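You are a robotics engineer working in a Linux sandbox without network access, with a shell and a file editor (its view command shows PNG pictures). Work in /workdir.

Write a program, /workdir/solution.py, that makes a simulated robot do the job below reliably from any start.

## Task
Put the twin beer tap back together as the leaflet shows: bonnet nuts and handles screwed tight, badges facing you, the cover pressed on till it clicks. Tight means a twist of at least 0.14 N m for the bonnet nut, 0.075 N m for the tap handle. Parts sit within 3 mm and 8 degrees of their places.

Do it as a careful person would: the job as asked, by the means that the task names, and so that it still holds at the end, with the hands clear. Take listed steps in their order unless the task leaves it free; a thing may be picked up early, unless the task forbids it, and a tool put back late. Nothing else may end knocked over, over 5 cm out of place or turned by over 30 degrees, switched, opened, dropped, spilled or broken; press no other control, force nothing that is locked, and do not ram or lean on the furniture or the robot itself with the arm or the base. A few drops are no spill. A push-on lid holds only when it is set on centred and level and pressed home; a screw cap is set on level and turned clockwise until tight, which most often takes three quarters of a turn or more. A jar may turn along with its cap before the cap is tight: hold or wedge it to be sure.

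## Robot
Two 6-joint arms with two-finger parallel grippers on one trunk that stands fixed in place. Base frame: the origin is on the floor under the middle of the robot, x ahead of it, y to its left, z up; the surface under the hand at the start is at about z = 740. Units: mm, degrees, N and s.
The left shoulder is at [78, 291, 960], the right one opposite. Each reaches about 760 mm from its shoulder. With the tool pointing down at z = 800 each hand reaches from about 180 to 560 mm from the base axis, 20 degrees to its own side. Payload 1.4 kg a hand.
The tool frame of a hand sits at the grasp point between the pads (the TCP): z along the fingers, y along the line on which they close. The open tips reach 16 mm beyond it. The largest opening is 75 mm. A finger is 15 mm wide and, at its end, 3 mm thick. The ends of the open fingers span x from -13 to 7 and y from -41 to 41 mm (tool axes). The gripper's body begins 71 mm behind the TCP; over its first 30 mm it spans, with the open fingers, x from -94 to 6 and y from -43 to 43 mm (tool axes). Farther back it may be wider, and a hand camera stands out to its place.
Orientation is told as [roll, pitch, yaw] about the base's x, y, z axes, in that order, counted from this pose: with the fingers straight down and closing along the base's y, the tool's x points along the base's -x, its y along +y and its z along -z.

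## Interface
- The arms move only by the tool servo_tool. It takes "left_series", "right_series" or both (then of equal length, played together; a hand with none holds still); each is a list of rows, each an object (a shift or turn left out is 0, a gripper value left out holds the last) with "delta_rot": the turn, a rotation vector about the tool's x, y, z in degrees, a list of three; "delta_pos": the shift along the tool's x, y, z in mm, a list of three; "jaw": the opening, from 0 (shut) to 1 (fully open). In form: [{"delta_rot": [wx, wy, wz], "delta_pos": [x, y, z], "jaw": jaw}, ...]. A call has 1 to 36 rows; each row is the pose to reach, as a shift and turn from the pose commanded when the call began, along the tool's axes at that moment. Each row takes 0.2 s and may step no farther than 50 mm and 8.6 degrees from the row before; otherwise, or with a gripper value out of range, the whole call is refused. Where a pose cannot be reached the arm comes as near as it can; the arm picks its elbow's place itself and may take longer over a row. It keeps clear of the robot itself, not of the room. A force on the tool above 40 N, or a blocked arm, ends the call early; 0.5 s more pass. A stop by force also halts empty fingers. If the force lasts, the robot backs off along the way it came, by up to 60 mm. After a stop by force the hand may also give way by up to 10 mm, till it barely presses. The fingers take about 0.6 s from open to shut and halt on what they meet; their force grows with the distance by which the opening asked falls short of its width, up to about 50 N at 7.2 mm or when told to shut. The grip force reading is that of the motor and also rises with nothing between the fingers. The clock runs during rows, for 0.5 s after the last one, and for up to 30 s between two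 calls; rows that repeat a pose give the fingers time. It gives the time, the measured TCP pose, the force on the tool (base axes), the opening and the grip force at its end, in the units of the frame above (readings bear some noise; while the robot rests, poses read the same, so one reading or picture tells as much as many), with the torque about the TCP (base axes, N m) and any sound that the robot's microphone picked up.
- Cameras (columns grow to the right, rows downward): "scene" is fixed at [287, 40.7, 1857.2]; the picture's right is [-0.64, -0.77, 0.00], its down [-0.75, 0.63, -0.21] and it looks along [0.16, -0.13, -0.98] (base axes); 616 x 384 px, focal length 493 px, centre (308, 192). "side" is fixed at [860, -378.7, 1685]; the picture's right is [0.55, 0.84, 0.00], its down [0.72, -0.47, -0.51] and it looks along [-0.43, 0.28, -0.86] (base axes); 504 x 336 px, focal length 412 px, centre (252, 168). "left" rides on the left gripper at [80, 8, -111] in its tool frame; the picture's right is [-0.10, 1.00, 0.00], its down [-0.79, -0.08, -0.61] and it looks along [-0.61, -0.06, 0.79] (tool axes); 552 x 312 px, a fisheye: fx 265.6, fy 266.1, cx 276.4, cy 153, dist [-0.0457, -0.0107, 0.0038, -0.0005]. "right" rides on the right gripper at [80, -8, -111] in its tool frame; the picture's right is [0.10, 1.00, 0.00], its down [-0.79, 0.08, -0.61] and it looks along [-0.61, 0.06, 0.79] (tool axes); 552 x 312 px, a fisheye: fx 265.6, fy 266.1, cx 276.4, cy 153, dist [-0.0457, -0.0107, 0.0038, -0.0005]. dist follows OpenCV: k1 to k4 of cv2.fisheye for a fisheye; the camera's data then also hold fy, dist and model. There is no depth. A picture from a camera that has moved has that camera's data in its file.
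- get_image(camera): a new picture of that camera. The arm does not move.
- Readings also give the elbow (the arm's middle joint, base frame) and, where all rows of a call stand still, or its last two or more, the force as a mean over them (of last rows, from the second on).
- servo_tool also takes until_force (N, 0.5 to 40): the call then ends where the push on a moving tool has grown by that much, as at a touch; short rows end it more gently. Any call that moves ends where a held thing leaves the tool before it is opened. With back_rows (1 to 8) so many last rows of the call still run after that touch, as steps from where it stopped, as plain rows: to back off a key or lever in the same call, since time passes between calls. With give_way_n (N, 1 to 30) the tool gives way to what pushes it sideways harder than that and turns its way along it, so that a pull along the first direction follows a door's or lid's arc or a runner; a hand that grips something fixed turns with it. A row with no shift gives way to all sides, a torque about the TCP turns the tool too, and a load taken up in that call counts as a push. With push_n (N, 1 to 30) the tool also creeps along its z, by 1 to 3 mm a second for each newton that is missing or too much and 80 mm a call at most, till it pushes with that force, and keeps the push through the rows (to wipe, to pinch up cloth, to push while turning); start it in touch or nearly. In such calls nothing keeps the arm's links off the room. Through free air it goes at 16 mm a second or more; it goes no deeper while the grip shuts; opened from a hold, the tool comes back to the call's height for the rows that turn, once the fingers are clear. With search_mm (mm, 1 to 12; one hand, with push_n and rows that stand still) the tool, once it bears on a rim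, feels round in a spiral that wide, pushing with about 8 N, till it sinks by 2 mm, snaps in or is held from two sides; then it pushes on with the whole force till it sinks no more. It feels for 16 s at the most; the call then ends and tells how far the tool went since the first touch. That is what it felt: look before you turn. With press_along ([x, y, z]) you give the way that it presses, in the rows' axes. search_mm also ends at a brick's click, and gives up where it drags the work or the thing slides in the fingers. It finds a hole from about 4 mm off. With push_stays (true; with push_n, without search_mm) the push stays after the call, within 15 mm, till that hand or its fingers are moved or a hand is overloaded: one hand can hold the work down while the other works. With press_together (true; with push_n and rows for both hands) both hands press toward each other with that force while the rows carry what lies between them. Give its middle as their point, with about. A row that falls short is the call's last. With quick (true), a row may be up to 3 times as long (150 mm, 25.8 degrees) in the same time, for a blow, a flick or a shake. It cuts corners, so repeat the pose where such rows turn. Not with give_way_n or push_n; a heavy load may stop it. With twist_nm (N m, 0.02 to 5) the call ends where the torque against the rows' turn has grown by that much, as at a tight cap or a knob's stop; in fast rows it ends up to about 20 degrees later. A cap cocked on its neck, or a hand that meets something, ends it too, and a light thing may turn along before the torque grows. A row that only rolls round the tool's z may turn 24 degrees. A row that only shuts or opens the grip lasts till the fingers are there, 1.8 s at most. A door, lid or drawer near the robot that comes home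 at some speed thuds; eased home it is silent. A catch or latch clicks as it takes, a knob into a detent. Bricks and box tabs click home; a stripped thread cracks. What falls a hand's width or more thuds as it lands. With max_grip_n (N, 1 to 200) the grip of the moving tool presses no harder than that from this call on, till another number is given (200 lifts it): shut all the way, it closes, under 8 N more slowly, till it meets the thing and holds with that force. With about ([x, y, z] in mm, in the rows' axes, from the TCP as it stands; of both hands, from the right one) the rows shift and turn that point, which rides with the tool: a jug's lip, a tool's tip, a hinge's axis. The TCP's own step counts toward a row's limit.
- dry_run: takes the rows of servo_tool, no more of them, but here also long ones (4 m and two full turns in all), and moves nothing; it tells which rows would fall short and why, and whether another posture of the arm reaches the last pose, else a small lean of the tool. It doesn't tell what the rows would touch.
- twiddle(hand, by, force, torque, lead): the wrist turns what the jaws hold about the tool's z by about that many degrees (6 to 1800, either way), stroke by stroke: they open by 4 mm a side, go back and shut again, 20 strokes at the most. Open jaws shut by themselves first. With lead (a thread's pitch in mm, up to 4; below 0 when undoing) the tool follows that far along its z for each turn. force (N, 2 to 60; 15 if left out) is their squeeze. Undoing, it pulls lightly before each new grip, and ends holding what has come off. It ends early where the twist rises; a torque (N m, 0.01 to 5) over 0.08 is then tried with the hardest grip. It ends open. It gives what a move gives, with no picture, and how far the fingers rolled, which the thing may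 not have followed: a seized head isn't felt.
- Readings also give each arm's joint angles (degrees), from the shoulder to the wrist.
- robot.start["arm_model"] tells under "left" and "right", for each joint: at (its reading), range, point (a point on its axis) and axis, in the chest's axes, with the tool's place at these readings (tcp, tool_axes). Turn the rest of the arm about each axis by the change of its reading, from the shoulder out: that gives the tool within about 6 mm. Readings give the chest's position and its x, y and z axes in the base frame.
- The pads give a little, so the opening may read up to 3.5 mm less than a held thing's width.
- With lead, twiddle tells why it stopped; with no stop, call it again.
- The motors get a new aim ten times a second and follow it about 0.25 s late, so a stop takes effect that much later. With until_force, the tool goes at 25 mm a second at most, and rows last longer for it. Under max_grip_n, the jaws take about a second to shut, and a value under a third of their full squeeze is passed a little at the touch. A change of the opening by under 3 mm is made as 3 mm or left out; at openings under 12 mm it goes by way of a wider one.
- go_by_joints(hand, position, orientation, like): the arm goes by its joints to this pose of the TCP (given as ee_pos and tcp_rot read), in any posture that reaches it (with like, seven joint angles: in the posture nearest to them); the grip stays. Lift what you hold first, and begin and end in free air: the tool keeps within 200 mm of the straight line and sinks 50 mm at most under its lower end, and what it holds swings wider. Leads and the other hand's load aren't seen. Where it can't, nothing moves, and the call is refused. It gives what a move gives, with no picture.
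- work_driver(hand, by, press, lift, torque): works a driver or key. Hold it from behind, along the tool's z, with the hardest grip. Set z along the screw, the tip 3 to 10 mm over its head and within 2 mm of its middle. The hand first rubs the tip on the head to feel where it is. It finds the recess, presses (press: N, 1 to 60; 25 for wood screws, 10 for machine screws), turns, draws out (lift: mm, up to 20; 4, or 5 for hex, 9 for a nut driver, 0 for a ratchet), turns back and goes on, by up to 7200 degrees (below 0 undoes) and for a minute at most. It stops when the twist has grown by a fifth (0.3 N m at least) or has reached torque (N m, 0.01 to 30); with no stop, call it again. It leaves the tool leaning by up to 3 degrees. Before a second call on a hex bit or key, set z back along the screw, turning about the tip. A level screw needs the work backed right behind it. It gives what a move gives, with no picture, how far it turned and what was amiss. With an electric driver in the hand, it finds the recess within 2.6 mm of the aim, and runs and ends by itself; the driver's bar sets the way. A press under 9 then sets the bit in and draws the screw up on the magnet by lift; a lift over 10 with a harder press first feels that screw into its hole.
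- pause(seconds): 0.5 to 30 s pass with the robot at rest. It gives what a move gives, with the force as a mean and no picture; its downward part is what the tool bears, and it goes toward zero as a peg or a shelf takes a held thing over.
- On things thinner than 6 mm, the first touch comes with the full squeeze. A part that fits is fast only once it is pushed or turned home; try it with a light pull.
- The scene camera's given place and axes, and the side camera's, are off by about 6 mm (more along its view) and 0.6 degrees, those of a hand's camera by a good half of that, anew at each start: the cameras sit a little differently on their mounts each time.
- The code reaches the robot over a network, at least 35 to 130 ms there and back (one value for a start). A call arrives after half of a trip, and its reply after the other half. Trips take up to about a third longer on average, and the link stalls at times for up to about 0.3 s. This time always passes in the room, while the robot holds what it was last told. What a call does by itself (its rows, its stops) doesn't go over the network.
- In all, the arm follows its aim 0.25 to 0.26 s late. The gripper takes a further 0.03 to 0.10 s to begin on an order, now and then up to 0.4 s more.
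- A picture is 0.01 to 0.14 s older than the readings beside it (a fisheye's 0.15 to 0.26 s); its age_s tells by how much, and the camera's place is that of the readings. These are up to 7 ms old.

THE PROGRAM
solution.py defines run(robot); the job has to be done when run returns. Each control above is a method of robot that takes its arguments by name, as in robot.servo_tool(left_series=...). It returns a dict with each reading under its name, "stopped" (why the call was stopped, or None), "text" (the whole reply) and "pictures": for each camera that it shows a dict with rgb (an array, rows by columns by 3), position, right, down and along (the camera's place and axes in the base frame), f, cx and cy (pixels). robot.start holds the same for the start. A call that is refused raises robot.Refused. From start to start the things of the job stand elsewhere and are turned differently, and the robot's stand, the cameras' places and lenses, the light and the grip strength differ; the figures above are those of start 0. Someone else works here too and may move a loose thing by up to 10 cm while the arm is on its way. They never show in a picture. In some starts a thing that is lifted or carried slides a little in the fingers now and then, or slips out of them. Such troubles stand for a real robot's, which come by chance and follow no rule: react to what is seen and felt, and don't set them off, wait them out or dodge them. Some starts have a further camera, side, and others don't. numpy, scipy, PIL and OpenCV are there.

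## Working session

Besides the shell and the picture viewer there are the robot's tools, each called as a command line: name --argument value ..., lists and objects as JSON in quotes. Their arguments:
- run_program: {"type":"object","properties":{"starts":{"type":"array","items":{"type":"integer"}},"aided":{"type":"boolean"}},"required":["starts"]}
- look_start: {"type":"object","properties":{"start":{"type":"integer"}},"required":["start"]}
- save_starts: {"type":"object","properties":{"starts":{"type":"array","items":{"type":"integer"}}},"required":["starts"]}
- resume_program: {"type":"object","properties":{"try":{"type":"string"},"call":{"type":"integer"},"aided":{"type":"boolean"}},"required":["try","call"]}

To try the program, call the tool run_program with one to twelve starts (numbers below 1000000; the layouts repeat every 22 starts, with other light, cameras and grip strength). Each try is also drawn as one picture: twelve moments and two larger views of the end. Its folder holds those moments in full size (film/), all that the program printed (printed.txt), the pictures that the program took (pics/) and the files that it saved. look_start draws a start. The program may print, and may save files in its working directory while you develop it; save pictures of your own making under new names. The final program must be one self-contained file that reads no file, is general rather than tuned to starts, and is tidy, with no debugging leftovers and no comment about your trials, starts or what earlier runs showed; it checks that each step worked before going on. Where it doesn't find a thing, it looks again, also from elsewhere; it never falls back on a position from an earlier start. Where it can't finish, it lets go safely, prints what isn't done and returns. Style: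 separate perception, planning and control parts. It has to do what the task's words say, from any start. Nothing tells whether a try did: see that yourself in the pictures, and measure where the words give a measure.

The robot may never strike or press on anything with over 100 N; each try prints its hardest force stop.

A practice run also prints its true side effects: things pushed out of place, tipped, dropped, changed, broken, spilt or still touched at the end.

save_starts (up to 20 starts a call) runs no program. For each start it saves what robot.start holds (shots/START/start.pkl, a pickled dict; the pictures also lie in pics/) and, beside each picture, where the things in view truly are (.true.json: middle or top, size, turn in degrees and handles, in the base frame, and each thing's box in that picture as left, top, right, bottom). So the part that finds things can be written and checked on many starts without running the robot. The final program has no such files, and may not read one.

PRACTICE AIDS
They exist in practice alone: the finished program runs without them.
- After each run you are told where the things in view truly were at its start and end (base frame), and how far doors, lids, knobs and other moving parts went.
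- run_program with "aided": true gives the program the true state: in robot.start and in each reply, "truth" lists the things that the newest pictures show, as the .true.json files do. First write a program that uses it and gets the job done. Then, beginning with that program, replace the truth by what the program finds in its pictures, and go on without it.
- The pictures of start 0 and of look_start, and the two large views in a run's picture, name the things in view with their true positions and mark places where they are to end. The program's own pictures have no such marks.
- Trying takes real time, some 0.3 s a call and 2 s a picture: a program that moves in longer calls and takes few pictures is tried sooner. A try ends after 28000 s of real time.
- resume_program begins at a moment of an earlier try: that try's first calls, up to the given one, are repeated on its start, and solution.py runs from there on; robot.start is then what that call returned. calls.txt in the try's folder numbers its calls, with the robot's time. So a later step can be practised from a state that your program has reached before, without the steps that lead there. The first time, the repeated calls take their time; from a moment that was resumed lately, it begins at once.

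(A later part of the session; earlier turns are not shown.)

```bash
cd /workdir && cat src/c_fit.py src/d_survey.py | head -c 29500
```

```text
# ----------------------------------------------------------------------------
# Perception: pictures, and fitting the edges of a model to them
# ----------------------------------------------------------------------------

ANY = (-9.0, 9.0)
COLOURS = {"mat": ((-0.2, 0.11), (-0.15, 0.15), ANY), "wood": ((0.36, 0.66), (-0.42, -0.08), ANY),
           "brass": ((0.3, 0.7), (-1.0, -0.3), ANY), "grey": ((0.12, 0.4), (-0.12, 0.3), ANY),
           "paper": ((0.12, 0.4), (-0.15, 0.25), (0.25, 9.0)), "red": ((0.7, 9.0), (-0.3, 0.4), ANY),
           "black": ((0.09, 0.4), (-0.1, 0.35), (-9.0, 0.0)), "white": ((0.1, 0.38), (-0.1, 0.3), (0.1, 9.0)),
           "yellow": ((0.3, 0.75), (-9.0, -0.55), ANY), "blue": ((-9.0, 0.15), (0.3, 9.0), ANY)}


def look_up(image, uv):
    """Values of an image at pixel positions of any shape; zero outside it."""
    flat = np.ascontiguousarray(uv, np.float32).reshape(-1, 2)
    rows = np.resize(flat, (-(-len(flat) // 256) or 1, 256, 2)) if len(flat) else np.zeros((1, 256, 2), np.float32)
    found = cv2.remap(image, rows, None, cv2.INTER_LINEAR, borderMode=cv2.BORDER_CONSTANT)
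    return found.reshape((-1,) + image.shape[2:])[:len(flat)].reshape(uv.shape[:-1] + image.shape[2:])


class Picture:
    """A picture with its lens and the best known pose of its camera."""

    def __init__(self, name, data):
        self.rgb = np.asarray(data["rgb"])[..., :3]
        self.data = {k: v for k, v in data.items() if k != "rgb"}  # DBG
        self.focal = np.array([data["f"], data.get("fy", data["f"])], float)
        self.middle = np.array([data["cx"], data["cy"]], float)
        self.dist = list(data["dist"]) if data.get("model") == "fisheye" else None
        left, _, right = np.linalg.svd(np.array([data["right"], data["down"], data["along"]], float).T)
        self.camera = Pose(data["position"], left @ right)
        self.given, self.name = self.camera, name
        self.joints = self.tool = self.width = None
        self.colours = {}
        self.free = np.zeros(self.rgb.shape[:2], np.float32)
        self.free[2:-2, 2:-2] = 1
        if self.dist:
            v, u = np.mgrid[:self.rgb.shape[0], :self.rgb.shape[1]]
            self.free[np.hypot(u - self.middle[0], v - self.middle[1]) > self.focal[0]] = 0
        self.inside = self.free.copy()
        self.smooth = cv2.GaussianBlur(self.rgb.astype(np.float32), (0, 0), 0.7)
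        red, green, blue = cv2.split(self.smooth)
        light = (red + green + blue) / 3
        level = cv2.GaussianBlur(light, (0, 0), 4)[..., None] + 20
        layers = np.dstack([0.7 * light, 1.6 * (red - green), 1.2 * (blue - green)])
        self.slope_u = cv2.Sobel(layers, cv2.CV_32F, 1, 0) / (8 * level)
        self.slope_v = cv2.Sobel(layers, cv2.CV_32F, 0, 1) / (8 * level)

    @cached_property
    def tones(self):
        """Redness, blueness and lightness of each pixel, in logarithms, measured against the green mat."""
        logs = np.log(self.smooth + 8)
        tones = np.dstack([logs[..., 0] - logs[..., 1], logs[..., 2] - logs[..., 1], logs.mean(2)])
        samples = tones[::3, ::3].reshape(-1, 3)
        green = samples[(samples[:, 0] < -0.07) & (samples[:, 1] < -0.06) & (samples[:, 2] > 3.3)]
        return tones - (np.median(green, 0) if len(green) > 200 else np.float32([-0.19, -0.19, 4.3]))

    def colour(self, name):
        """How much each pixel looks like this material, from 0 to 1."""
        if name not in self.colours:
            likeness = 1.0
            for tone, (low, high), soft in zip(cv2.split(self.tones), COLOURS[name], (0.08, 0.08, 0.2)):
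                likeness = likeness * np.clip(np.minimum(tone - low, high - tone) / soft + 0.5, 0, 1)
            self.colours[name] = likeness
        return self.colours[name]

    def _bend(self, t):
        k, t2 = self.dist, t * t
        return 1 + t2 * (k[0] + t2 * (k[1] + t2 * (k[2] + t2 * k[3])))

    def lens(self, points):
        """Pixels of points given in the camera's frame."""
        if self.dist:
            off = np.hypot(points[..., 0], points[..., 1]) + 1e-9
            t = np.minimum(np.arctan2(off, points[..., 2]), 1.6)
            scale = t * self._bend(t) / off
        else:
            scale = 1 / np.maximum(points[..., 2], 1.0)
        return self.middle + self.focal * points[..., :2] * scale[..., None]

    def pixels(self, points):
        return self.lens(self.camera.inv(points))

    def rays(self, uv):
        flat = (np.asarray(uv, float) - self.middle) / self.focal
        depth = np.ones(flat.shape[:-1])
        if self.dist:
            t = off = np.minimum(np.linalg.norm(flat, axis=-1), 1.3) + 1e-9
            for _ in range(8):
                t = off / self._bend(t)
            depth = off / np.tan(t)
        return unit(np.concatenate([flat, depth[..., None]], -1)) @ self.camera.R.T

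    def at_height(self, uv, z):
        rays = self.rays(uv)
        return self.camera.p + rays * ((z - self.camera.p[2]) / np.minimum(rays[..., 2], -0.02))[..., None]

    def scale_at(self, point):
        """Pixels per millimetre at a point."""
        return self.focal[0] / norm(point - self.camera.p)

    def cover(self, points, margin, mask=None):
        """Marks the outline round these points as hidden."""
        mask, seen = self.free if mask is None else mask, self.camera.inv(points)
        seen = seen[seen[:, 2] > 0]
        if len(seen):
            hull = cv2.convexHull(np.clip(self.lens(seen), -2000, 3000).round().astype(np.int32))
            cv2.fillConvexPoly(mask, hull, 0)
            cv2.polylines(mask, [hull], True, 0, 2 * margin + 1)

    def cover_balls(self, balls):
        for ball, uv in zip(balls, self.pixels(balls[:, :3])):
            if (ball[:3] - self.camera.p) @ self.camera.axis > ball[3] and np.abs(uv).max() < 3000:
                cv2.circle(self.free, tuple(uv.round().astype(int)), round((ball[3] + 18) * self.scale_at(ball[:3])), 0, -1)

    @cached_property
    def directed_edges(self):
        strengths = []
        for nu, nv, _ in circle(16)[:8].astype(np.float32):
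            across, along = self.slope_u * nu + self.slope_v * nv, self.slope_v * nu - self.slope_u * nv
            strength = np.sqrt(np.einsum("ijk,ijk->ij", across, across)) - np.sqrt(np.einsum("ijk,ijk->ij", along, along))
            strengths.append(np.clip(strength, 0, 0.06))
        return strengths

    @lru_cache(maxsize=16)
    def edge_maps(self, blur):
        """For each of eight directions, how much more edge there is near each pixel than farther round it."""
        return np.array([(cv2.GaussianBlur(strength, (0, 0), blur) - cv2.blur(strength, (25, 25))) * self.free
                         for strength in self.directed_edges])

    def edge_strength(self, uv, normals):
        """How clearly the picture has an edge at these pixels that runs across these normals."""
        du, dv = look_up(self.slope_u, uv), look_up(self.slope_v, uv)
        nu, nv = normals[..., :1].astype(np.float32), normals[..., 1:].astype(np.float32)
        across, along = du * nu + dv * nv, dv * nu - du * nv
        return np.maximum(np.sqrt((across * across).sum(-1)) - 0.7 * np.sqrt((along * along).sum(-1)), 0)


class Outline:
    """Edge points of one thing in one picture, linearised about the thing's pose in the camera's frame."""

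    def __init__(self, picture, points, tangents, pose, weight=1.0, masked=True):
        self.picture, self.pose = picture, pose
        seen = pose(points)
        uv = picture.lens(seen)
        keep = look_up(picture.free if masked else picture.inside, uv) > 0.9
        seen, self.uv = seen[keep], uv[keep]
        slope = np.stack([picture.lens(seen + 0.01 * axis) - self.uv for axis in np.eye(3)], -1) / 0.01
        along = np.einsum("nij,nj->ni", slope, tangents[keep] @ pose.R.T)
        self.normals = unit(along[:, ::-1] * [1, -1])
        self.jacobian = np.concatenate([slope, np.radians(np.cross((seen - pose.p)[:, None], slope))], 2)
        self.weight = np.minimum(np.linalg.norm(along, axis=1) / 1.2, 1.0) * weight

    def profiles(self, reach, step):
        offsets = np.arange(-reach, reach + 1e-6, step)
        uv = self.uv[:, None] + offsets[None, :, None] * self.normals[:, None]
        return offsets, self.picture.edge_strength(uv, self.normals[:, None])

    def edges_near(self, reach):
        """Offsets along the normals, and how likely an edge lies at each (zero except at peaks)."""
        offsets, strength = self.profiles(reach, 0.5)
        before, here, after = strength[:, :-2], strength[:, 1:-1], strength[:, 2:]
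        peak = (here > before) & (here >= after)
        fine = 0.25 * (after - before) / np.maximum(2 * here - before - after, 1e-6)
        return offsets[1:-1] + np.where(peak, fine, 0), np.where(peak, here ** 2 / (here ** 2 + 0.04 ** 2), 0)


def twist_between(a, b):
    spin = b.R @ a.R.T
    return np.r_[b.p - a.p, np.degrees([spin[2, 1] - spin[1, 2], spin[0, 2] - spin[2, 0], spin[1, 0] - spin[0, 1]]) / 2]


def linearised(poses_of, outlines_of, x):
    """The outlines at state x, and how the pixels of each move as x changes."""
    poses = poses_of(x)
    outlines = outlines_of(x, poses)
    nudged = [poses_of(x + 1e-3 * axis) for axis in np.eye(len(x))]
    return outlines, [o.jacobian @ np.array([twist_between(poses[i], n[i]) for n in nudged]).T * 1e3
                      for i, o in enumerate(outlines)]


def edge_doubt(poses_of, outlines_of, mean, covariance):
    """By how many pixels the edges may be off; None if too few are in view."""
    J = np.concatenate(linearised(poses_of, outlines_of, mean)[1]).reshape(-1, len(mean))
    return float(np.sqrt(((J @ covariance) * J).sum(1).mean())) if len(J) > 40 else None


def search_edges(poses_of, outlines_of, mean, covariance, effort=1.0):
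    """A state near which model edges lie on picture edges, found by random tries that narrow down."""
    random, root = np.random.default_rng(0), np.linalg.cholesky(covariance)
    x, best = np.array(mean, float), np.zeros((1, len(mean)))
    for blur, shrink, count in ((3.5, 1.1, 6000), (2.5, 0.4, 3000), (1.8, 0.2, 2000), (1.2, 0.08, 2000)):
        outlines, slopes = linearised(poses_of, outlines_of, x)
        count = round(count * effort)
        tries = best[random.integers(len(best), size=count)] + shrink * random.standard_normal((count, len(x)))
        steps, scores = (mean - x + tries @ root.T).astype(np.float32), -0.004 * (tries ** 2).sum(1)
        thin = slice(None, None, sum(len(o.uv) for o in outlines) // 700 + 1)
        for o, J in zip(outlines, slopes):
            if len(o.uv):
                direction = np.round(np.arctan2(o.normals[thin, 1], o.normals[thin, 0]) * 8 / np.pi).astype(int) % 8
                u, v = (np.clip(steps @ J[thin, k].T.astype(np.float32) + np.float32(o.uv[thin, k] + 0.5), 0,
                                o.picture.free.shape[1 - k] - 1).astype(np.int32) for k in (0, 1))
                scores += o.picture.edge_maps(blur)[direction, v, u] @ o.weight[thin]
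        best = tries[np.argsort(-scores)[:8]]
        x = mean + root @ best[0]
    return x


def fit_edges(poses_of, outlines_of, mean, information, spreads, start=None):
    """Finds the state at which model edges lie on picture edges, under a Gaussian prior.

    poses_of(x) gives each thing's pose in its camera's frame and outlines_of(x, poses) their Outlines.
    The spreads (pixels) narrow from round to round.
    Returns the state, its information matrix and, for each outline, (its weight on edges, its whole weight).
    """
    x = np.array(mean if start is None else start, float)
    posterior, support = information, []
    for spread in spreads:
        outlines, slopes = linearised(poses_of, outlines_of, x)
        J = np.concatenate([np.einsum("ni,nij->nj", o.normals, slope) for o, slope in zip(outlines, slopes)])
        weight = np.concatenate([o.weight for o in outlines])
        if len(J) < 8:
            return x, information, [(0.0, 0.0)] * len(outlines)
        offsets, likely = (np.concatenate(part) for part in zip(*(o.edges_near(2.5 * spread + 1) for o in outlines)))
        step = np.zeros(len(x))
        for _ in range(6):
            share = likely * np.exp(-0.5 * ((offsets - (J @ step)[:, None]) / spread) ** 2)
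            total = share.sum(1)
            found = total / (total + 0.15)
            pull = found * weight / spread ** 2 / 3
            posterior = information + J.T @ (J * pull[:, None])
            target = (share * offsets).sum(1) / (total + 1e-9)
            step = np.linalg.solve(posterior, J.T @ (pull * target) + information @ (mean - x))
        x = x + step
        ends = np.cumsum([len(o.uv) for o in outlines])[:-1]
        support = [(float(a @ b), float(b.sum())) for a, b in zip(np.split(found, ends), np.split(weight, ends))]
    return x, posterior, support


def information_of(*deviations):
    return np.diag(1.0 / np.concatenate([np.atleast_1d(d) for d in deviations]).astype(float) ** 2)


def nudged_pose(pose, x):
    """The pose shifted by x[:3] and turned about its own origin by x[3:6]."""
    return Pose(pose.p + x[:3], rotation(x[3:6]) @ pose.R)


# ----------------------------------------------------------------------------
# Perception: the fixed things, and how far the arms' readings are off
# ----------------------------------------------------------------------------

def grid(xs, ys, z):
    return [(x, y, z) for x in xs for y in ys]


TAP_LOOK = [("brass", 1.0, grid((-8, 0, 8), (-8, 0, 8), BOSS_TOP)),
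            ("grey", 1.0, grid((-12, 12), (-95, -70, -40, 40, 70, 95), 78) + grid((-45,), (-100, -35, 0, 35, 100), 6)),
            ("grey", 1.0, grid((-35, -55, -76, -95, -115), (-TAP_Y, TAP_Y), 72)),
            ("grey", -1.0, grid((-100, -130), (-120, -20, 20, 120), 30) + grid((-30, 30), (-140, 140), 30))]
BOARD_LOOK = [("wood", 2.0, grid((-65, -30, 10, 65), (-105, -50, 0, 50, 105), BOARD_TOP)),
              ("wood", -1.0, grid((-87, 87), (-100, -35, 35, 100), 5) + grid((-60, 0, 60), (-127, 127), 5)),
              ("mat", 1.0, grid((-87, 87), (-100, -35, 35, 100), 5) + grid((-60, 0, 60), (-127, 127), 5))]
LEAFLET_LOOK = [("paper", 2.0, [(x, y, 1.37 * x) for x in (8, 50, 110, 180) for y in (-198, -100, 0, 100, 198)]),
                ("mat", 1.0, grid((-14,), (-190, -100, 0, 100, 190), 0)),
                ("paper", -1.0, [(x, y, 1.37 * x) for x in (10, 60, 120) for y in (-226, 226)])]


def place_on_table(pictures, look, yaws, allowed=lambda places: True):
    """The (x, y, yaw) at which a pattern of colours best matches the pictures, and the match from -1 to 1."""
    layers = [[(2 * cv2.GaussianBlur(picture.colour(colour), (0, 0), 1.0) - 1) * picture.free
               for colour, _, _ in look] for picture in pictures]

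    def match(tries):
        c, s = np.cos(np.radians(tries[:, 2:])), np.sin(np.radians(tries[:, 2:]))
        total = 0.0
        for k, (_, weight, points) in enumerate(look):
            x, y, z = np.array(points, float).T
            world = np.stack([tries[:, :1] + c * x - s * y, tries[:, 1:2] + s * x + c * y, 0 * c + z + TABLE], -1)
            pixels = [picture.pixels(world) for picture in pictures]
            votes = sum(look_up(layer[k], uv) for layer, uv in zip(layers, pixels))
            seen = sum(look_up(picture.free, uv) for picture, uv in zip(pictures, pixels))
            total = total + weight * (votes / np.maximum(seen, 1)).mean(1)
        return np.where(allowed(tries * [1, 1, 0]), total / sum(abs(weight) for _, weight, _ in look), -1)

    places = np.array(grid(np.arange(150.0, 950, 16), np.arange(-800.0, 800, 16), 0))
    places = places[allowed(places) & (places[:, 0] > 0)]
    tries = np.concatenate([places + [0, 0, yaw] for yaw in yaws])
    scores = np.concatenate([match(part) for part in np.array_split(tries, len(yaws))])
    random = np.random.default_rng(0)
    for spread in (8, 4, 2):
        best = tries[np.argsort(-scores)[:20]]
        tries = np.concatenate([best, best.repeat(40, 0) + random.normal(0, spread, (800, 3)) * [1, 1, 0.6]])
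        scores = match(tries)
    return tries[np.argmax(scores)], float(scores.max())


def find_mount(shots, given):
    """The pose of a hand's camera in the frame of its fingers, from (picture, opening) pairs."""
    outlines = [finger_outline(width) for _, width in shots]
    shifts = np.array([(x, y, z) for x in np.arange(-10.0, 11) for y in np.arange(-8.0, 9) for z in np.arange(-12.0, 13, 2)])
    scores = 0
    for (picture, _), (points, tangents) in zip(shots, outlines):
        outline = Outline(picture, points, tangents, given.inv, masked=False)
        strength = cv2.GaussianBlur(np.minimum(outline.profiles(60, 1.0)[1], 0.06), (5, 1), 1.2)
        across = np.einsum("ni,nij->jn", outline.normals, outline.jacobian[..., :3])
        index = np.clip(-shifts @ given.R @ across + 60.5, 0, 120).astype(int)
        scores = scores + strength[np.arange(len(strength)), index].sum(1)
    x, _, support = fit_edges(
        lambda x: [nudged_pose(given, x).inv] * len(shots),
        lambda x, poses: [Outline(shot[0], *edges, pose, masked=False)
                          for shot, edges, pose in zip(shots, outlines, poses)],
        np.zeros(6), information_of([3.5] * 3, [0.25] * 3), (2.5, 2, 1.5, 1, 0.8),
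        start=np.r_[shifts[np.argmax(scores)], 0, 0, 0])
    return nudged_pose(given, x), share_of(support)


def share_of(support):
    return sum(found for found, _ in support) / (sum(whole for _, whole in support) + 1e-6)


def shrunk(seen, size, middle):
    """The pose, in a camera's frame, at which a model looks like a thing that is `size` times as large."""
    return seen.shifted(seen(middle) * (1 / size - 1))


def slots(sizes):
    ends = np.cumsum(list(sizes.values()))
    return {name: np.arange(end - size, end) for (name, size), end in zip(sizes.items(), ends)}


class Survey:
    """One estimate, improved by every picture, of where things are and how the arms' readings err.

    An arm's errors are six lasting joint offsets, six that fade as the joint moves, a shift of the fingers,
    a shift and tilt of its base, and the sag of its wrist. One part at a time is followed, lying or in a hand.
    """

    ARM = [1.2, 1.2, 1.2, 1.8, 1.8, 2.5, 0.2, 0.15, 0.15, 0.25, 0.25, 0.25, 2, 1, 2, 8, 5, 3, 0.5, 0.8, 0.5]
    CAMERA, THING = [6, 6, 9, 0.6, 0.6, 0.6], [25, 25, 4]
    DEVIATIONS = {"left": ARM, "right": ARM, "scene": CAMERA, "side": CAMERA,
                  "tap": THING, "left board": THING, "right board": THING, "part": [5] * 6, "part size": [0.015]}
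    SLOTS = slots({name: len(deviations) for name, deviations in DEVIATIONS.items()})
    FADING, SAG = 12.0, 0.7

    def __init__(self):
        self.covariance = np.diag(np.concatenate(list(self.DEVIATIONS.values())) ** 2)
        self.x = np.zeros(len(self.covariance))
        self.shapes = {"tap": TAP, "left board": BOARDS["left"], "right board": BOARDS["right"]}
        self.mounts, self.joints, self.known, self.furniture = {}, {}, [], {}
        self.leaflet, self.part_pose, self.holder = None, Pose(), None

    def state(self, name, x=None):
        return (self.x if x is None else x)[self.SLOTS[name]]

    def pose(self, name, x=None):
        if name != "part":
            return on_table(*self.state(name, x))
        return self.frame(self.holder, x) @ nudged_pose(self.part_pose, self.state(name, x))

    def frame(self, hand, x=None):
        return self.tool(hand, self.joints[hand], x) if hand else Pose()

    @property
    def held(self):
        """The pose of the followed part in the tool that holds it."""
        return nudged_pose(self.part_pose, self.state("part"))

    def _fade(self, side, shares, deviations):
        kept, play = np.ones(len(self.x)), self.SLOTS[side][6:12]
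        kept[play] = shares
        self.x *= kept
        self.covariance *= np.outer(kept, kept)
        self.covariance[play, play] += np.square(deviations) * (1 - kept[play] ** 2)

    def moved(self, side, joints):
        """Lets the passing part of the joint offsets fade with the way that each joint has gone."""
        self._fade(side, np.exp(-np.abs(joints - self.joints.get(side, joints)) / self.FADING), self.ARM[6:12])
        self.joints[side] = joints

    def strained(self, side, scale):
        """Allows for the arm's having bent under a load, or having sprung back if the scale is 1."""
        self._fade(side, 0.0, scale * np.array(self.ARM[6:12]))

    def _offsets(self, joints, error):
        offsets = error[:6] + error[6:12]
        offsets[3] += (self.SAG + error[20]) * math.sin(math.radians(joints[1:4].sum()))
        return offsets

    @staticmethod
    def _base(side, error):
        return Pose(error[15:18]).turned(rx(error[18]) @ ry(error[19]), shoulder(side))

    def tool(self, side, joints, x=None):
        """The true pose of a tool whose joints read like this."""
        error = self.state(side, x)
        return self._base(side, error) @ forward(joints + self._offsets(joints, error), side) @ Pose(error[12:15])

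    def joints_for(self, side, pose):
        """What the joints read when the tool truly has this pose; None if the arm is too short."""
        error = self.state(side)
        joints = inverse(self._base(side, error).inv @ pose @ Pose(-error[12:15]), side)
        return None if joints is None else joints - self._offsets(joints - self._offsets(joints, error), error)

    def camera(self, picture, x=None):
        if picture.name in SIDES:
            return self.tool(picture.name, picture.joints, x) @ self.mounts[picture.name]
        return nudged_pose(picture.given, self.state(picture.name, x))

    def place(self, picture):
        picture.camera = self.camera(picture)
        if picture.name in SIDES:
            picture.tool = picture.camera @ self.mounts[picture.name].inv

    def solids(self):
        found = [solid for name in self.known for solid in self.shapes[name].at(self.pose(name))]
        return found + [solid for solids in self.furniture.values() for solid in solids]

    def ground(self, points):
        """The height of the table, a board or the tap's plate under these points."""
        heights = np.full(points.shape[:-1], TABLE)
        for name in self.known:
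            corners, local = self.shapes[name].hulls[0], self.pose(name).inv(points)
            over = ((local > corners[0]) & (local < corners[-1]))[..., :2].all(-1)
            heights[over] = TABLE + corners[-1, 2]
        return heights

    def find_walls(self, pictures):
        """Takes whatever lies beyond the mat's left and right edges for walls."""
        tap, reaches = self.pose("tap"), np.arange(300.0, 1100, 10)
        for s in (1, -1):
            points = tap(np.array(grid(np.arange(-330.0, 200, 25), s * reaches, 0)).reshape(-1, len(reaches), 3))
            seen = green = 0
            for picture in pictures:
                uv = picture.pixels(points)
                seen = seen + look_up(picture.free, uv).sum(0)
                green = green + look_up(picture.free * picture.colour("mat"), uv).sum(0)
            bare = (seen > 4) & (green < 0.3 * seen)
            edges = reaches[:-3][bare[:-3] & bare[1:-2] & bare[3:]]
            dbg("wall", s, edges[:1])  # DBG
            if len(edges):
                wall = Box((-900, s * (edges[0] - 20), 0), (900, s * (edges[0] + 500), 2000), None)
                self.furniture["wall %d" % s] = moved_solids(wall.solids, tap)

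    def find_tap(self, pictures):
        """Looks for the tap and the leaflet by their colours; tells whether the tap was found."""
        tap, match = place_on_table(pictures, TAP_LOOK, np.arange(-90, 91, 10))
        dbg("tap", tap, match)  # DBG
        if match > 0.4:
            self.reset("tap", tap, [15, 15, 3])
        return match > 0.4

    def find_others(self, pictures):
        """Looks for the boards, the leaflet and the walls."""
        tap, yaw = self.pose("tap"), self.state("tap")[2]
        self.known = ["tap"]
        for side in SIDES:
            board, match = place_on_table(pictures, BOARD_LOOK, yaw + np.arange(-50, 51, 10),
                                          lambda places: tap.inv(places)[:, 1] * sign_of(side) > 100)
            dbg(side, "board", board, match)  # DBG
            if match > 0.4:
                self.reset(side + " board", board, [6, 6, 2.5])
        leaflet, match = place_on_table(pictures, LEAFLET_LOOK, yaw + np.arange(-30, 31, 10),
                                        lambda places: np.abs(tap.inv(places)[:, :2] - [280, 0]).max(1) < 220)
        dbg("leaflet", leaflet, match)  # DBG
        if match > 0.3:
            self.leaflet = on_table(*leaflet)(LEAFLET)
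            self.furniture["leaflet"] = [hull_planes(self.leaflet)]
        self.find_walls(pictures)

    def reset(self, name, state, deviations):
        slot = self.SLOTS[name]
        self.x[slot], self.covariance[slot], self.covariance[:, slot] = state, 0, 0
        self.loosen(name, deviations)
        if name not in self.known + ["part", "part size"]:
            self.known.append(name)

    def loosen(self, name, deviations):
        """Allows for a thing having moved by about this much."""
        self.covariance[self.SLOTS[name], self.SLOTS[name]] += np.square(deviations)

    def follow(self, shape, pose, deviations):
        """Begins to follow a part that lies at about this pose."""
        self.shapes["part"], self.part_pose, self.holder = shape, pose, None
        self.reset("part", 0, deviations)
        self.reset("part size", 0, self.DEVIATIONS["part size"])

    def mount(self, shape, pose):
        """Makes a part one with the tap."""
        self.shapes["tap"] = Shape(*self.shapes["tap"].pieces, Fixed(shape, pose))

    def _slopes(self, measure):
        base = measure(self.x)
        return base, np.array([measure(self.x + 1e-3 * axis) - base for axis in np.eye(len(self.x))]).T * 1e3

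    def hand_over(self, hand):
        """From now on the followed part rides with this hand, or stays where it is if that is None."""
        def relative(x):
            return self.frame(hand, x).inv @ self.pose("part", x)

        pose, change = relative(self.x), np.eye(len(self.x))
        change[self.SLOTS["part"]] = self._slopes(lambda x: twist_between(pose, relative(x)))[1]
        self.covariance = change @ self.covariance @ change.T
        self.part_pose, self.holder, self.x[self.SLOTS["part"]] = pose, hand, 0

    def observe(self, measure, deviations):
        """Takes in that measure(state) is zero, within these deviations."""
        miss, slopes = self._slopes(lambda x: np.atleast_1d(measure(x)))
        spread = slopes @ self.covariance @ slopes.T + np.diag(np.atleast_1d(deviations) ** 2.0)
        gain = np.linalg.solve(spread, slopes @ self.covariance).T
        self.x, self.covariance = self.x - gain @ miss, self.covariance - gain @ spread @ gain.T

    def _problem(self, pictures, names, others=()):
        """The states that bear on these things in these pictures, and the functions that fit_edges needs."""
        owners = {picture.name for picture in pictures} | set(names) | ({self.holder, "part size"} if "part" in names else set())
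        active = np.concatenate([slot for name, slot in self.SLOTS.items() if name in owners])
        fixed = self.solids() + list(others)
        part = self.shapes["part"].at(self.pose("part")) if "part" in names or self.holder else []
        hand = moved_solids(hand_solids(pictures[0].width), self.frame(self.holder)) if self.holder else []
        blockers = {name: Solids(fixed + (hand if name == "part" else part)) for name in names}

        def poses_of(values):
            x = self.x.copy()
            x[active] = values
            things = [self.pose(name, x) for name in names]
            sizes = [1 + self.state("part size", x)[0] * (name == "part") for name in names]
            return [shrunk(self.camera(picture, x).inv @ thing, size, self.shapes[name].middle)
                    for picture in pictures for name, thing, size in zip(names, things, sizes)]

        def outlines_of(_, poses):
            found = []
            for (picture, name), seen in zip(itertools.product(pictures, names), poses):
                points, tangents = self.shapes[name].edges(seen, np.zeros(3))
                keep = ~blockers[name].hide(self.pose(name)(points), self.pose(name)(seen.inv.p), 1.0)
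                found.append(Outline(picture, points[keep], tangents[keep], seen, masked=not (name == "part" and hand)))
            return found

        return active, (poses_of, outlines_of, self.x[active]), self.covariance[np.ix_(active, active)]

    def _update(self, active, values, information):
        before = self.covariance[np.ix_(active, active)]
        gain = np.linalg.solve(before, self.covariance[active]).T
        self.x = self.x + gain @ (values - self.x[active])
        self.covariance = self.covariance - gain @ (before - np.linalg.inv(information)) @ gain.T
        self.covariance = (self.covariance + self.covariance.T) / 2

    def align(self, pictures):
        """Brings the estimate near the truth by matching the tap in several pictures at once; gives the fit."""
        active, problem, covariance = self._problem(pictures, ["tap"])
        prior = np.linalg.inv(covariance)
        values, information, support = fit_edges(*problem, prior, (3.0, 2.0, 1.5, 1.2), search_edges(*problem, covariance))
        dbg("align", [p.name for p in pictures], np.round(support).to
```

```bash
cd /workdir && cat src/c_fit.py src/d_survey.py | tail -c +29501; cat src/e_parts.py
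```

```text
list(), share_of(support))  # DBG
        if share_of(support) > 0.5:
            self._update(active, values, 0.98 * prior + 0.02 * information)
        return share_of(support)

    def improve(self, picture, names=("tap",), others=()):
        """Fits these things to a picture, in which the solids `others` may hide them; gives each one's fit."""
        if picture.name in SIDES:
            self.moved(picture.name, picture.joints)
        active, problem, covariance = self._problem([picture], names, others)
        doubt = edge_doubt(*problem, covariance)
        if doubt is None:
            return {}
        start = search_edges(*problem, covariance) if doubt > 3 else None
        values, information, support = fit_edges(*problem, np.linalg.inv(covariance), (3, 2, 1.4, 1, 0.8), start)
        dbg("improve", picture.name, "doubt %.1f" % doubt, list(names), np.round(support).tolist())  # DBG
        fits = {name: found / whole for name, (found, whole) in zip(names, support) if whole > 0}
        good = [name for name in names if fits.get(name, 1) >= 0.4]
        if len(good) < len(names):
            return {**fits, **(self.improve(picture, good, others) if good else {})}
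        self._update(active, values, information)
        self.place(picture)
        return fits


# ----------------------------------------------------------------------------
# Perception: the loose parts
# ----------------------------------------------------------------------------

class Part:
    """A part, where it is, and how well it matched the pictures there."""

    def __init__(self, kind, pose, match=1.0):
        self.kind, self.pose, self.match, self.still = kind, pose, match, True

    @property
    def middle(self):
        return self.pose((0, 0, self.kind.height / 2))

    @property
    def tilt(self):
        return angle(self.pose.axis, UP)

    def flipped(self):
        return Part(self.kind, self.pose @ Pose((0, 0, self.kind.height), rx(180)), self.match)

    def solids(self):
        return self.kind.shape.at(self.pose)

    def hulls(self):
        return [self.pose(hull) for hull in self.kind.shape.hulls]


class Sight:
    """A picture as evidence for parts: +1 where it has their colour, -1 where not, 0 where it cannot tell."""

    def __init__(self, picture, survey, hulls):
        self.picture, self.maps = picture, {}
        self.plain, self.off_plate = picture.free.copy(), np.ones_like(picture.free)
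        plate, *tap = (survey.pose("tap")(hull) for hull in TAP.hulls)
        for hull in tap + list(hulls) + [survey.leaflet] * (survey.leaflet is not None):
            picture.cover(hull, 1, self.plain)
        picture.cover(plate, 1, self.off_plate)

    def evidence(self, colour):
        """The evidence, and beside it its weight."""
        if colour not in self.maps:
            likeness = self.picture.colour(colour)
            weight = self.plain * self.off_plate if colour == "grey" else self.plain
            if colour == "red":
                weight = np.maximum(weight, (likeness > 0.5) * self.picture.free)
            self.maps[colour] = np.dstack([(2 * likeness - 1) * weight, weight]).astype(np.float32)
        return self.maps[colour]

    def worth(self, point, colour):
        """How much the picture can tell of a part at this point."""
        weight = look_up(self.evidence(colour), self.picture.pixels(point + 12 * circle(8)))[:, 1].mean()
        return weight * min(self.picture.scale_at(point), 1.5)


def frames_along(axes):
    across = unit(np.cross(np.where(np.abs(axes[:, 2:]) < 0.99, UP, EY), axes))
    return np.stack([across, np.cross(axes, across), axes], -1)


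def match_poses(kind, sights, middles, axes):
    """How much more, from -1 to 1, the pictures show a part's colour within each pose's outline than round it."""
    frames = frames_along(axes).transpose(0, 2, 1).astype(np.float32)
    points, normals = middles[:, None].astype(np.float32) + kind.points @ frames, kind.normals @ frames
    sums = np.zeros((2, len(middles), 2))
    for sight in sights:
        picture, evidence = sight.picture, sight.evidence(kind.colour)
        view = unit(picture.camera.p - middles)
        facing = np.einsum("nmi,ni->nm", normals, view.astype(np.float32))
        skyward = 2 * facing * normals[..., 2] > view[:, 2:] + 0.1
        shares = np.maximum(facing, 0) * kind.areas * np.where(kind.looks == MIRROR, np.where(skyward, 1, -0.5), kind.looks)
        shares /= np.maximum(shares, 0).sum(1, keepdims=True) + 1e-6
        seen = look_up(evidence, picture.pixels(points))
        sideways = unit(np.cross(axes, view) + 1e-6)
        ways = circle(12)[:, :2] @ np.stack([sideways, np.cross(view, sideways)], 1)
        along = np.einsum("nki,ni->nk", ways, axes)[..., None]
        ends = np.where(np.abs(along) < 1e-3, 0, np.sign(along)) * axes[:, None] * kind.height / 2
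        rim = unit(ways - along * axes[:, None]) * kind.radius + ways * (2 + 1.5 / picture.scale_at(middles[0]))
        halo = look_up(evidence, picture.pixels(middles[:, None] + ends + rim))
        worth = min(picture.scale_at(middles[0]), 1.5)
        sums[0] += worth * np.einsum("nm,nmi->ni", np.maximum(shares, 0), seen)
        sums[1] += worth * (np.einsum("nm,nmi->ni", np.maximum(-shares, 0), seen) + halo.mean(1))
    inside, outside = sums[..., 0] / (sums[..., 1] + 0.1)
    return (inside - outside) / 2


def rest_poses(kind, survey, tries):
    """The middles and axes of a part set down as in each (x, y, tilt, bearing)."""
    tilt, bearing = np.radians(tries[:, 2:4]).T
    axes = np.stack([np.sin(tilt) * np.cos(bearing), np.sin(tilt) * np.sin(bearing), np.cos(tilt)], 1)
    outline = np.concatenate([circle(8) * kind.radius_at(z) + UP * (z - kind.height / 2)
                              for z in np.linspace(0, kind.height, 2 + int(kind.height // 25))])
    points = tries[:, None, :3] * [1, 1, 0] + outline @ frames_along(axes).transpose(0, 2, 1)
    return np.column_stack([tries[:, :2], (survey.ground(points) - points[..., 2]).max(1)]), axes


def resting_tilts(kind):
    """The tilts at which a part lies still by itself, and the range in which it may lean on something."""
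    if kind is HANDLE:
        return [87.0], (70, 104)
    if kind is COVER:
        return [0.0], (8, 35)
    return [0.0, 90.0], (10, 75 if kind.height < 20 else 110)


def guess_poses(kind, sights, survey, near, spread, count=500):
    """For each way of resting, the part near a point that best matches the pictures; the best one first."""
    sights = sorted(sights, key=lambda sight: -sight.worth(near, kind.colour))[:4]
    random, found = np.random.default_rng(0), []
    still, leaning_range = resting_tilts(kind)
    for low, high in [(tilt, tilt) for tilt in still] + [leaning_range]:
        size = count if high else count // 3
        tries = np.column_stack([near[:2] + random.normal(0, spread, (size, 2)), random.uniform(low, high, size),
                                 random.uniform(0, 360, size)])
        for scale in (1.0, 0.5, 0.25, None):
            middles, axes = rest_poses(kind, survey, tries)
            scores = match_poses(kind, sights, middles, axes)
            order = np.argsort(-scores)
            if scale is None or scores[order[0]] < 0.2:
                break
            best = tries[order[:10]]
            turned = best + [0, 0, 0, 180]
            steps = random.normal(0, scale, (size // 30 * 10, 4)) * [0.4 * spread, 0.4 * spread, 10, 15]
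            tries = np.concatenate([best, turned, best.repeat(size // 30, 0) + steps])
            tries[:, 2] = np.clip(tries[:, 2], low, high)
        frame = frames_along(axes[order[:1]])[0]
        pose = Pose(middles[order[0]] - frame[:, 2] * kind.height / 2, frame)
        found.append(Part(kind, pose, scores[order[0]] - (0.05 if low < high else 0.0)))
    return sorted(found, key=lambda part: -part.match)


def colour_spots(sights, survey, colour, height, limit):
    """Points at this height over the ground where the pictures agree on a colour, with mat or wood round them."""
    xs, ys = np.arange(110.0, 900, 4), np.arange(-780.0, 780, 4)
    points = np.array(grid(xs, ys, 0)).reshape(len(xs), len(ys), 3)
    points[..., 2] = survey.ground(points) + height
    total = backing = weights = 0
    for sight in sights:
        picture = sight.picture
        uv = picture.pixels(points)
        worth = np.minimum(picture.focal[0] / np.linalg.norm(points - picture.camera.p, axis=2), 1.0)
        seen = look_up(sight.evidence(colour), uv)
        total, weights = total + worth * seen[..., 0], weights + worth * seen[..., 1]
        backing = backing + worth * seen[..., 1] * look_up(picture.colour("mat") + picture.colour("wood"), uv)
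    agreed = cv2.GaussianBlur(total / (weights + 0.2), (0, 0), 1.0)
    on_table_top = cv2.blur(backing, (21, 21)) > 0.3 * cv2.blur(weights, (21, 21))
    on_table_top &= Solids(survey.solids() + STAND).distance(points.reshape(-1, 3)).reshape(agreed.shape) > 0
    scores = np.where(on_table_top & (agreed > 0), agreed - 0.5 * cv2.blur(agreed, (15, 15)), 0)
    spots = []
    while len(spots) < limit and scores.max() > 0.1:
        i, j = np.unravel_index(np.argmax(scores), scores.shape)
        spots.append(points[i, j])
        scores[max(i - 5, 0):i + 6, max(j - 5, 0):j + 6] = 0
    return spots


def overlap(a, b):
    """Whether two guesses claim the same place."""
    return min(Solids(a.solids()).distance([b.middle])[0], Solids(b.solids()).distance([a.middle])[0]) < 4


def find_parts(sights, survey, kinds, limit=10):
    """Likely places of parts of these kinds. One that overlaps a better guess is trusted less."""
    guesses = []
    for kind in kinds:
        for spot in colour_spots(sights, survey, kind.colour, 28 if kind is NUT else 8, limit):
            guesses.append(guess_poses(kind, sights, survey, spot, kind.spread, 300)[0])
    parts = []
    for guess in sorted(guesses, key=lambda part: -part.match - 0.001 * (part.kind.height + part.kind.radius)):
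        rivals = [part.kind for part in parts if overlap(guess, part)]
        if guess.match > 0.3 and guess.kind not in rivals:
            guess.match -= 0.1 * bool(rivals)
            parts.append(guess)
    return parts


def fit_part(part, sights, survey):
    """The part moved so that its edges lie on those in the pictures, with a match that also counts the edges."""
    kind, pictures, blockers = part.kind, [sight.picture for sight in sights], Solids(survey.solids())
    middle, lift = Pose(part.middle, part.pose.R), Pose((0, 0, -kind.height / 2))
    still = min(abs(part.tilt - tilt) for tilt in resting_tilts(kind)[0] + [180]) < 0.1

    def pose_at(x):
        return middle.shifted(x[:3]) @ Pose(R=rotation([x[3], x[4], 0])) @ lift

    def poses_of(x):
        return [(picture.camera @ Pose(R=rotation([*x[5 + 2 * k:7 + 2 * k], 0]))).inv @ pose_at(x)
                for k, picture in enumerate(pictures)]

    def outlines_of(x, poses):
        found = []
        for picture, seen in zip(pictures, poses):
            points, tangents = kind.shape.edges(seen, np.zeros(3))
            keep = ~blockers.hide(pose_at(x)(points), picture.camera.p, 1.0)
            found.append(Outline(picture, points[keep], tangents[keep], seen))
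        return found

    turns = [12, 12] if not still else [1, 1] if abs(part.pose.axis[2]) > 0.9 else [1.5, 12]
    prior = information_of([4, 4, 0.4 if still else 3], turns, [0.3, 0.3] * len(pictures))
    problem = poses_of, outlines_of, np.zeros(len(prior))
    x, _, support = fit_edges(*problem, prior, (2.5, 2, 1.4, 1, 0.8), search_edges(*problem, np.linalg.inv(prior), 0.2))
    fitted = Part(kind, pose_at(x))
    colour = match_poses(kind, sights, fitted.middle[None], fitted.pose.axis[None])[0]
    fitted.match, fitted.still = (colour + share_of(support)) / 2 - (0.0 if still else 0.03), still
    fitted.detail = (round(float(colour), 2), round(share_of(support), 2))  # DBG
    return fitted


def measure_part(kind, near, sights, survey):
    """The part of this kind near a point that fits close pictures best."""
    guesses = guess_poses(kind, sights, survey, near, kind.spread)
    if kind in (NUT, FRICTION_RING):
        guesses += [guess.flipped() for guess in guesses if guess.tilt > 45 or kind is FRICTION_RING]
    if kind is NUT:
        guesses.append(min(guesses, key=lambda guess: guess.tilt).flipped())
    fits = [fit_part(guess, sights, survey) for guess in guesses if guess.match > 0.2]
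    dbg("measure", kind.name, [(round(f.tilt), round(heading(f.pose.axis)), *f.detail) for f in fits])  # DBG
    return max(fits, key=lambda part: part.match, default=guesses[0])
```

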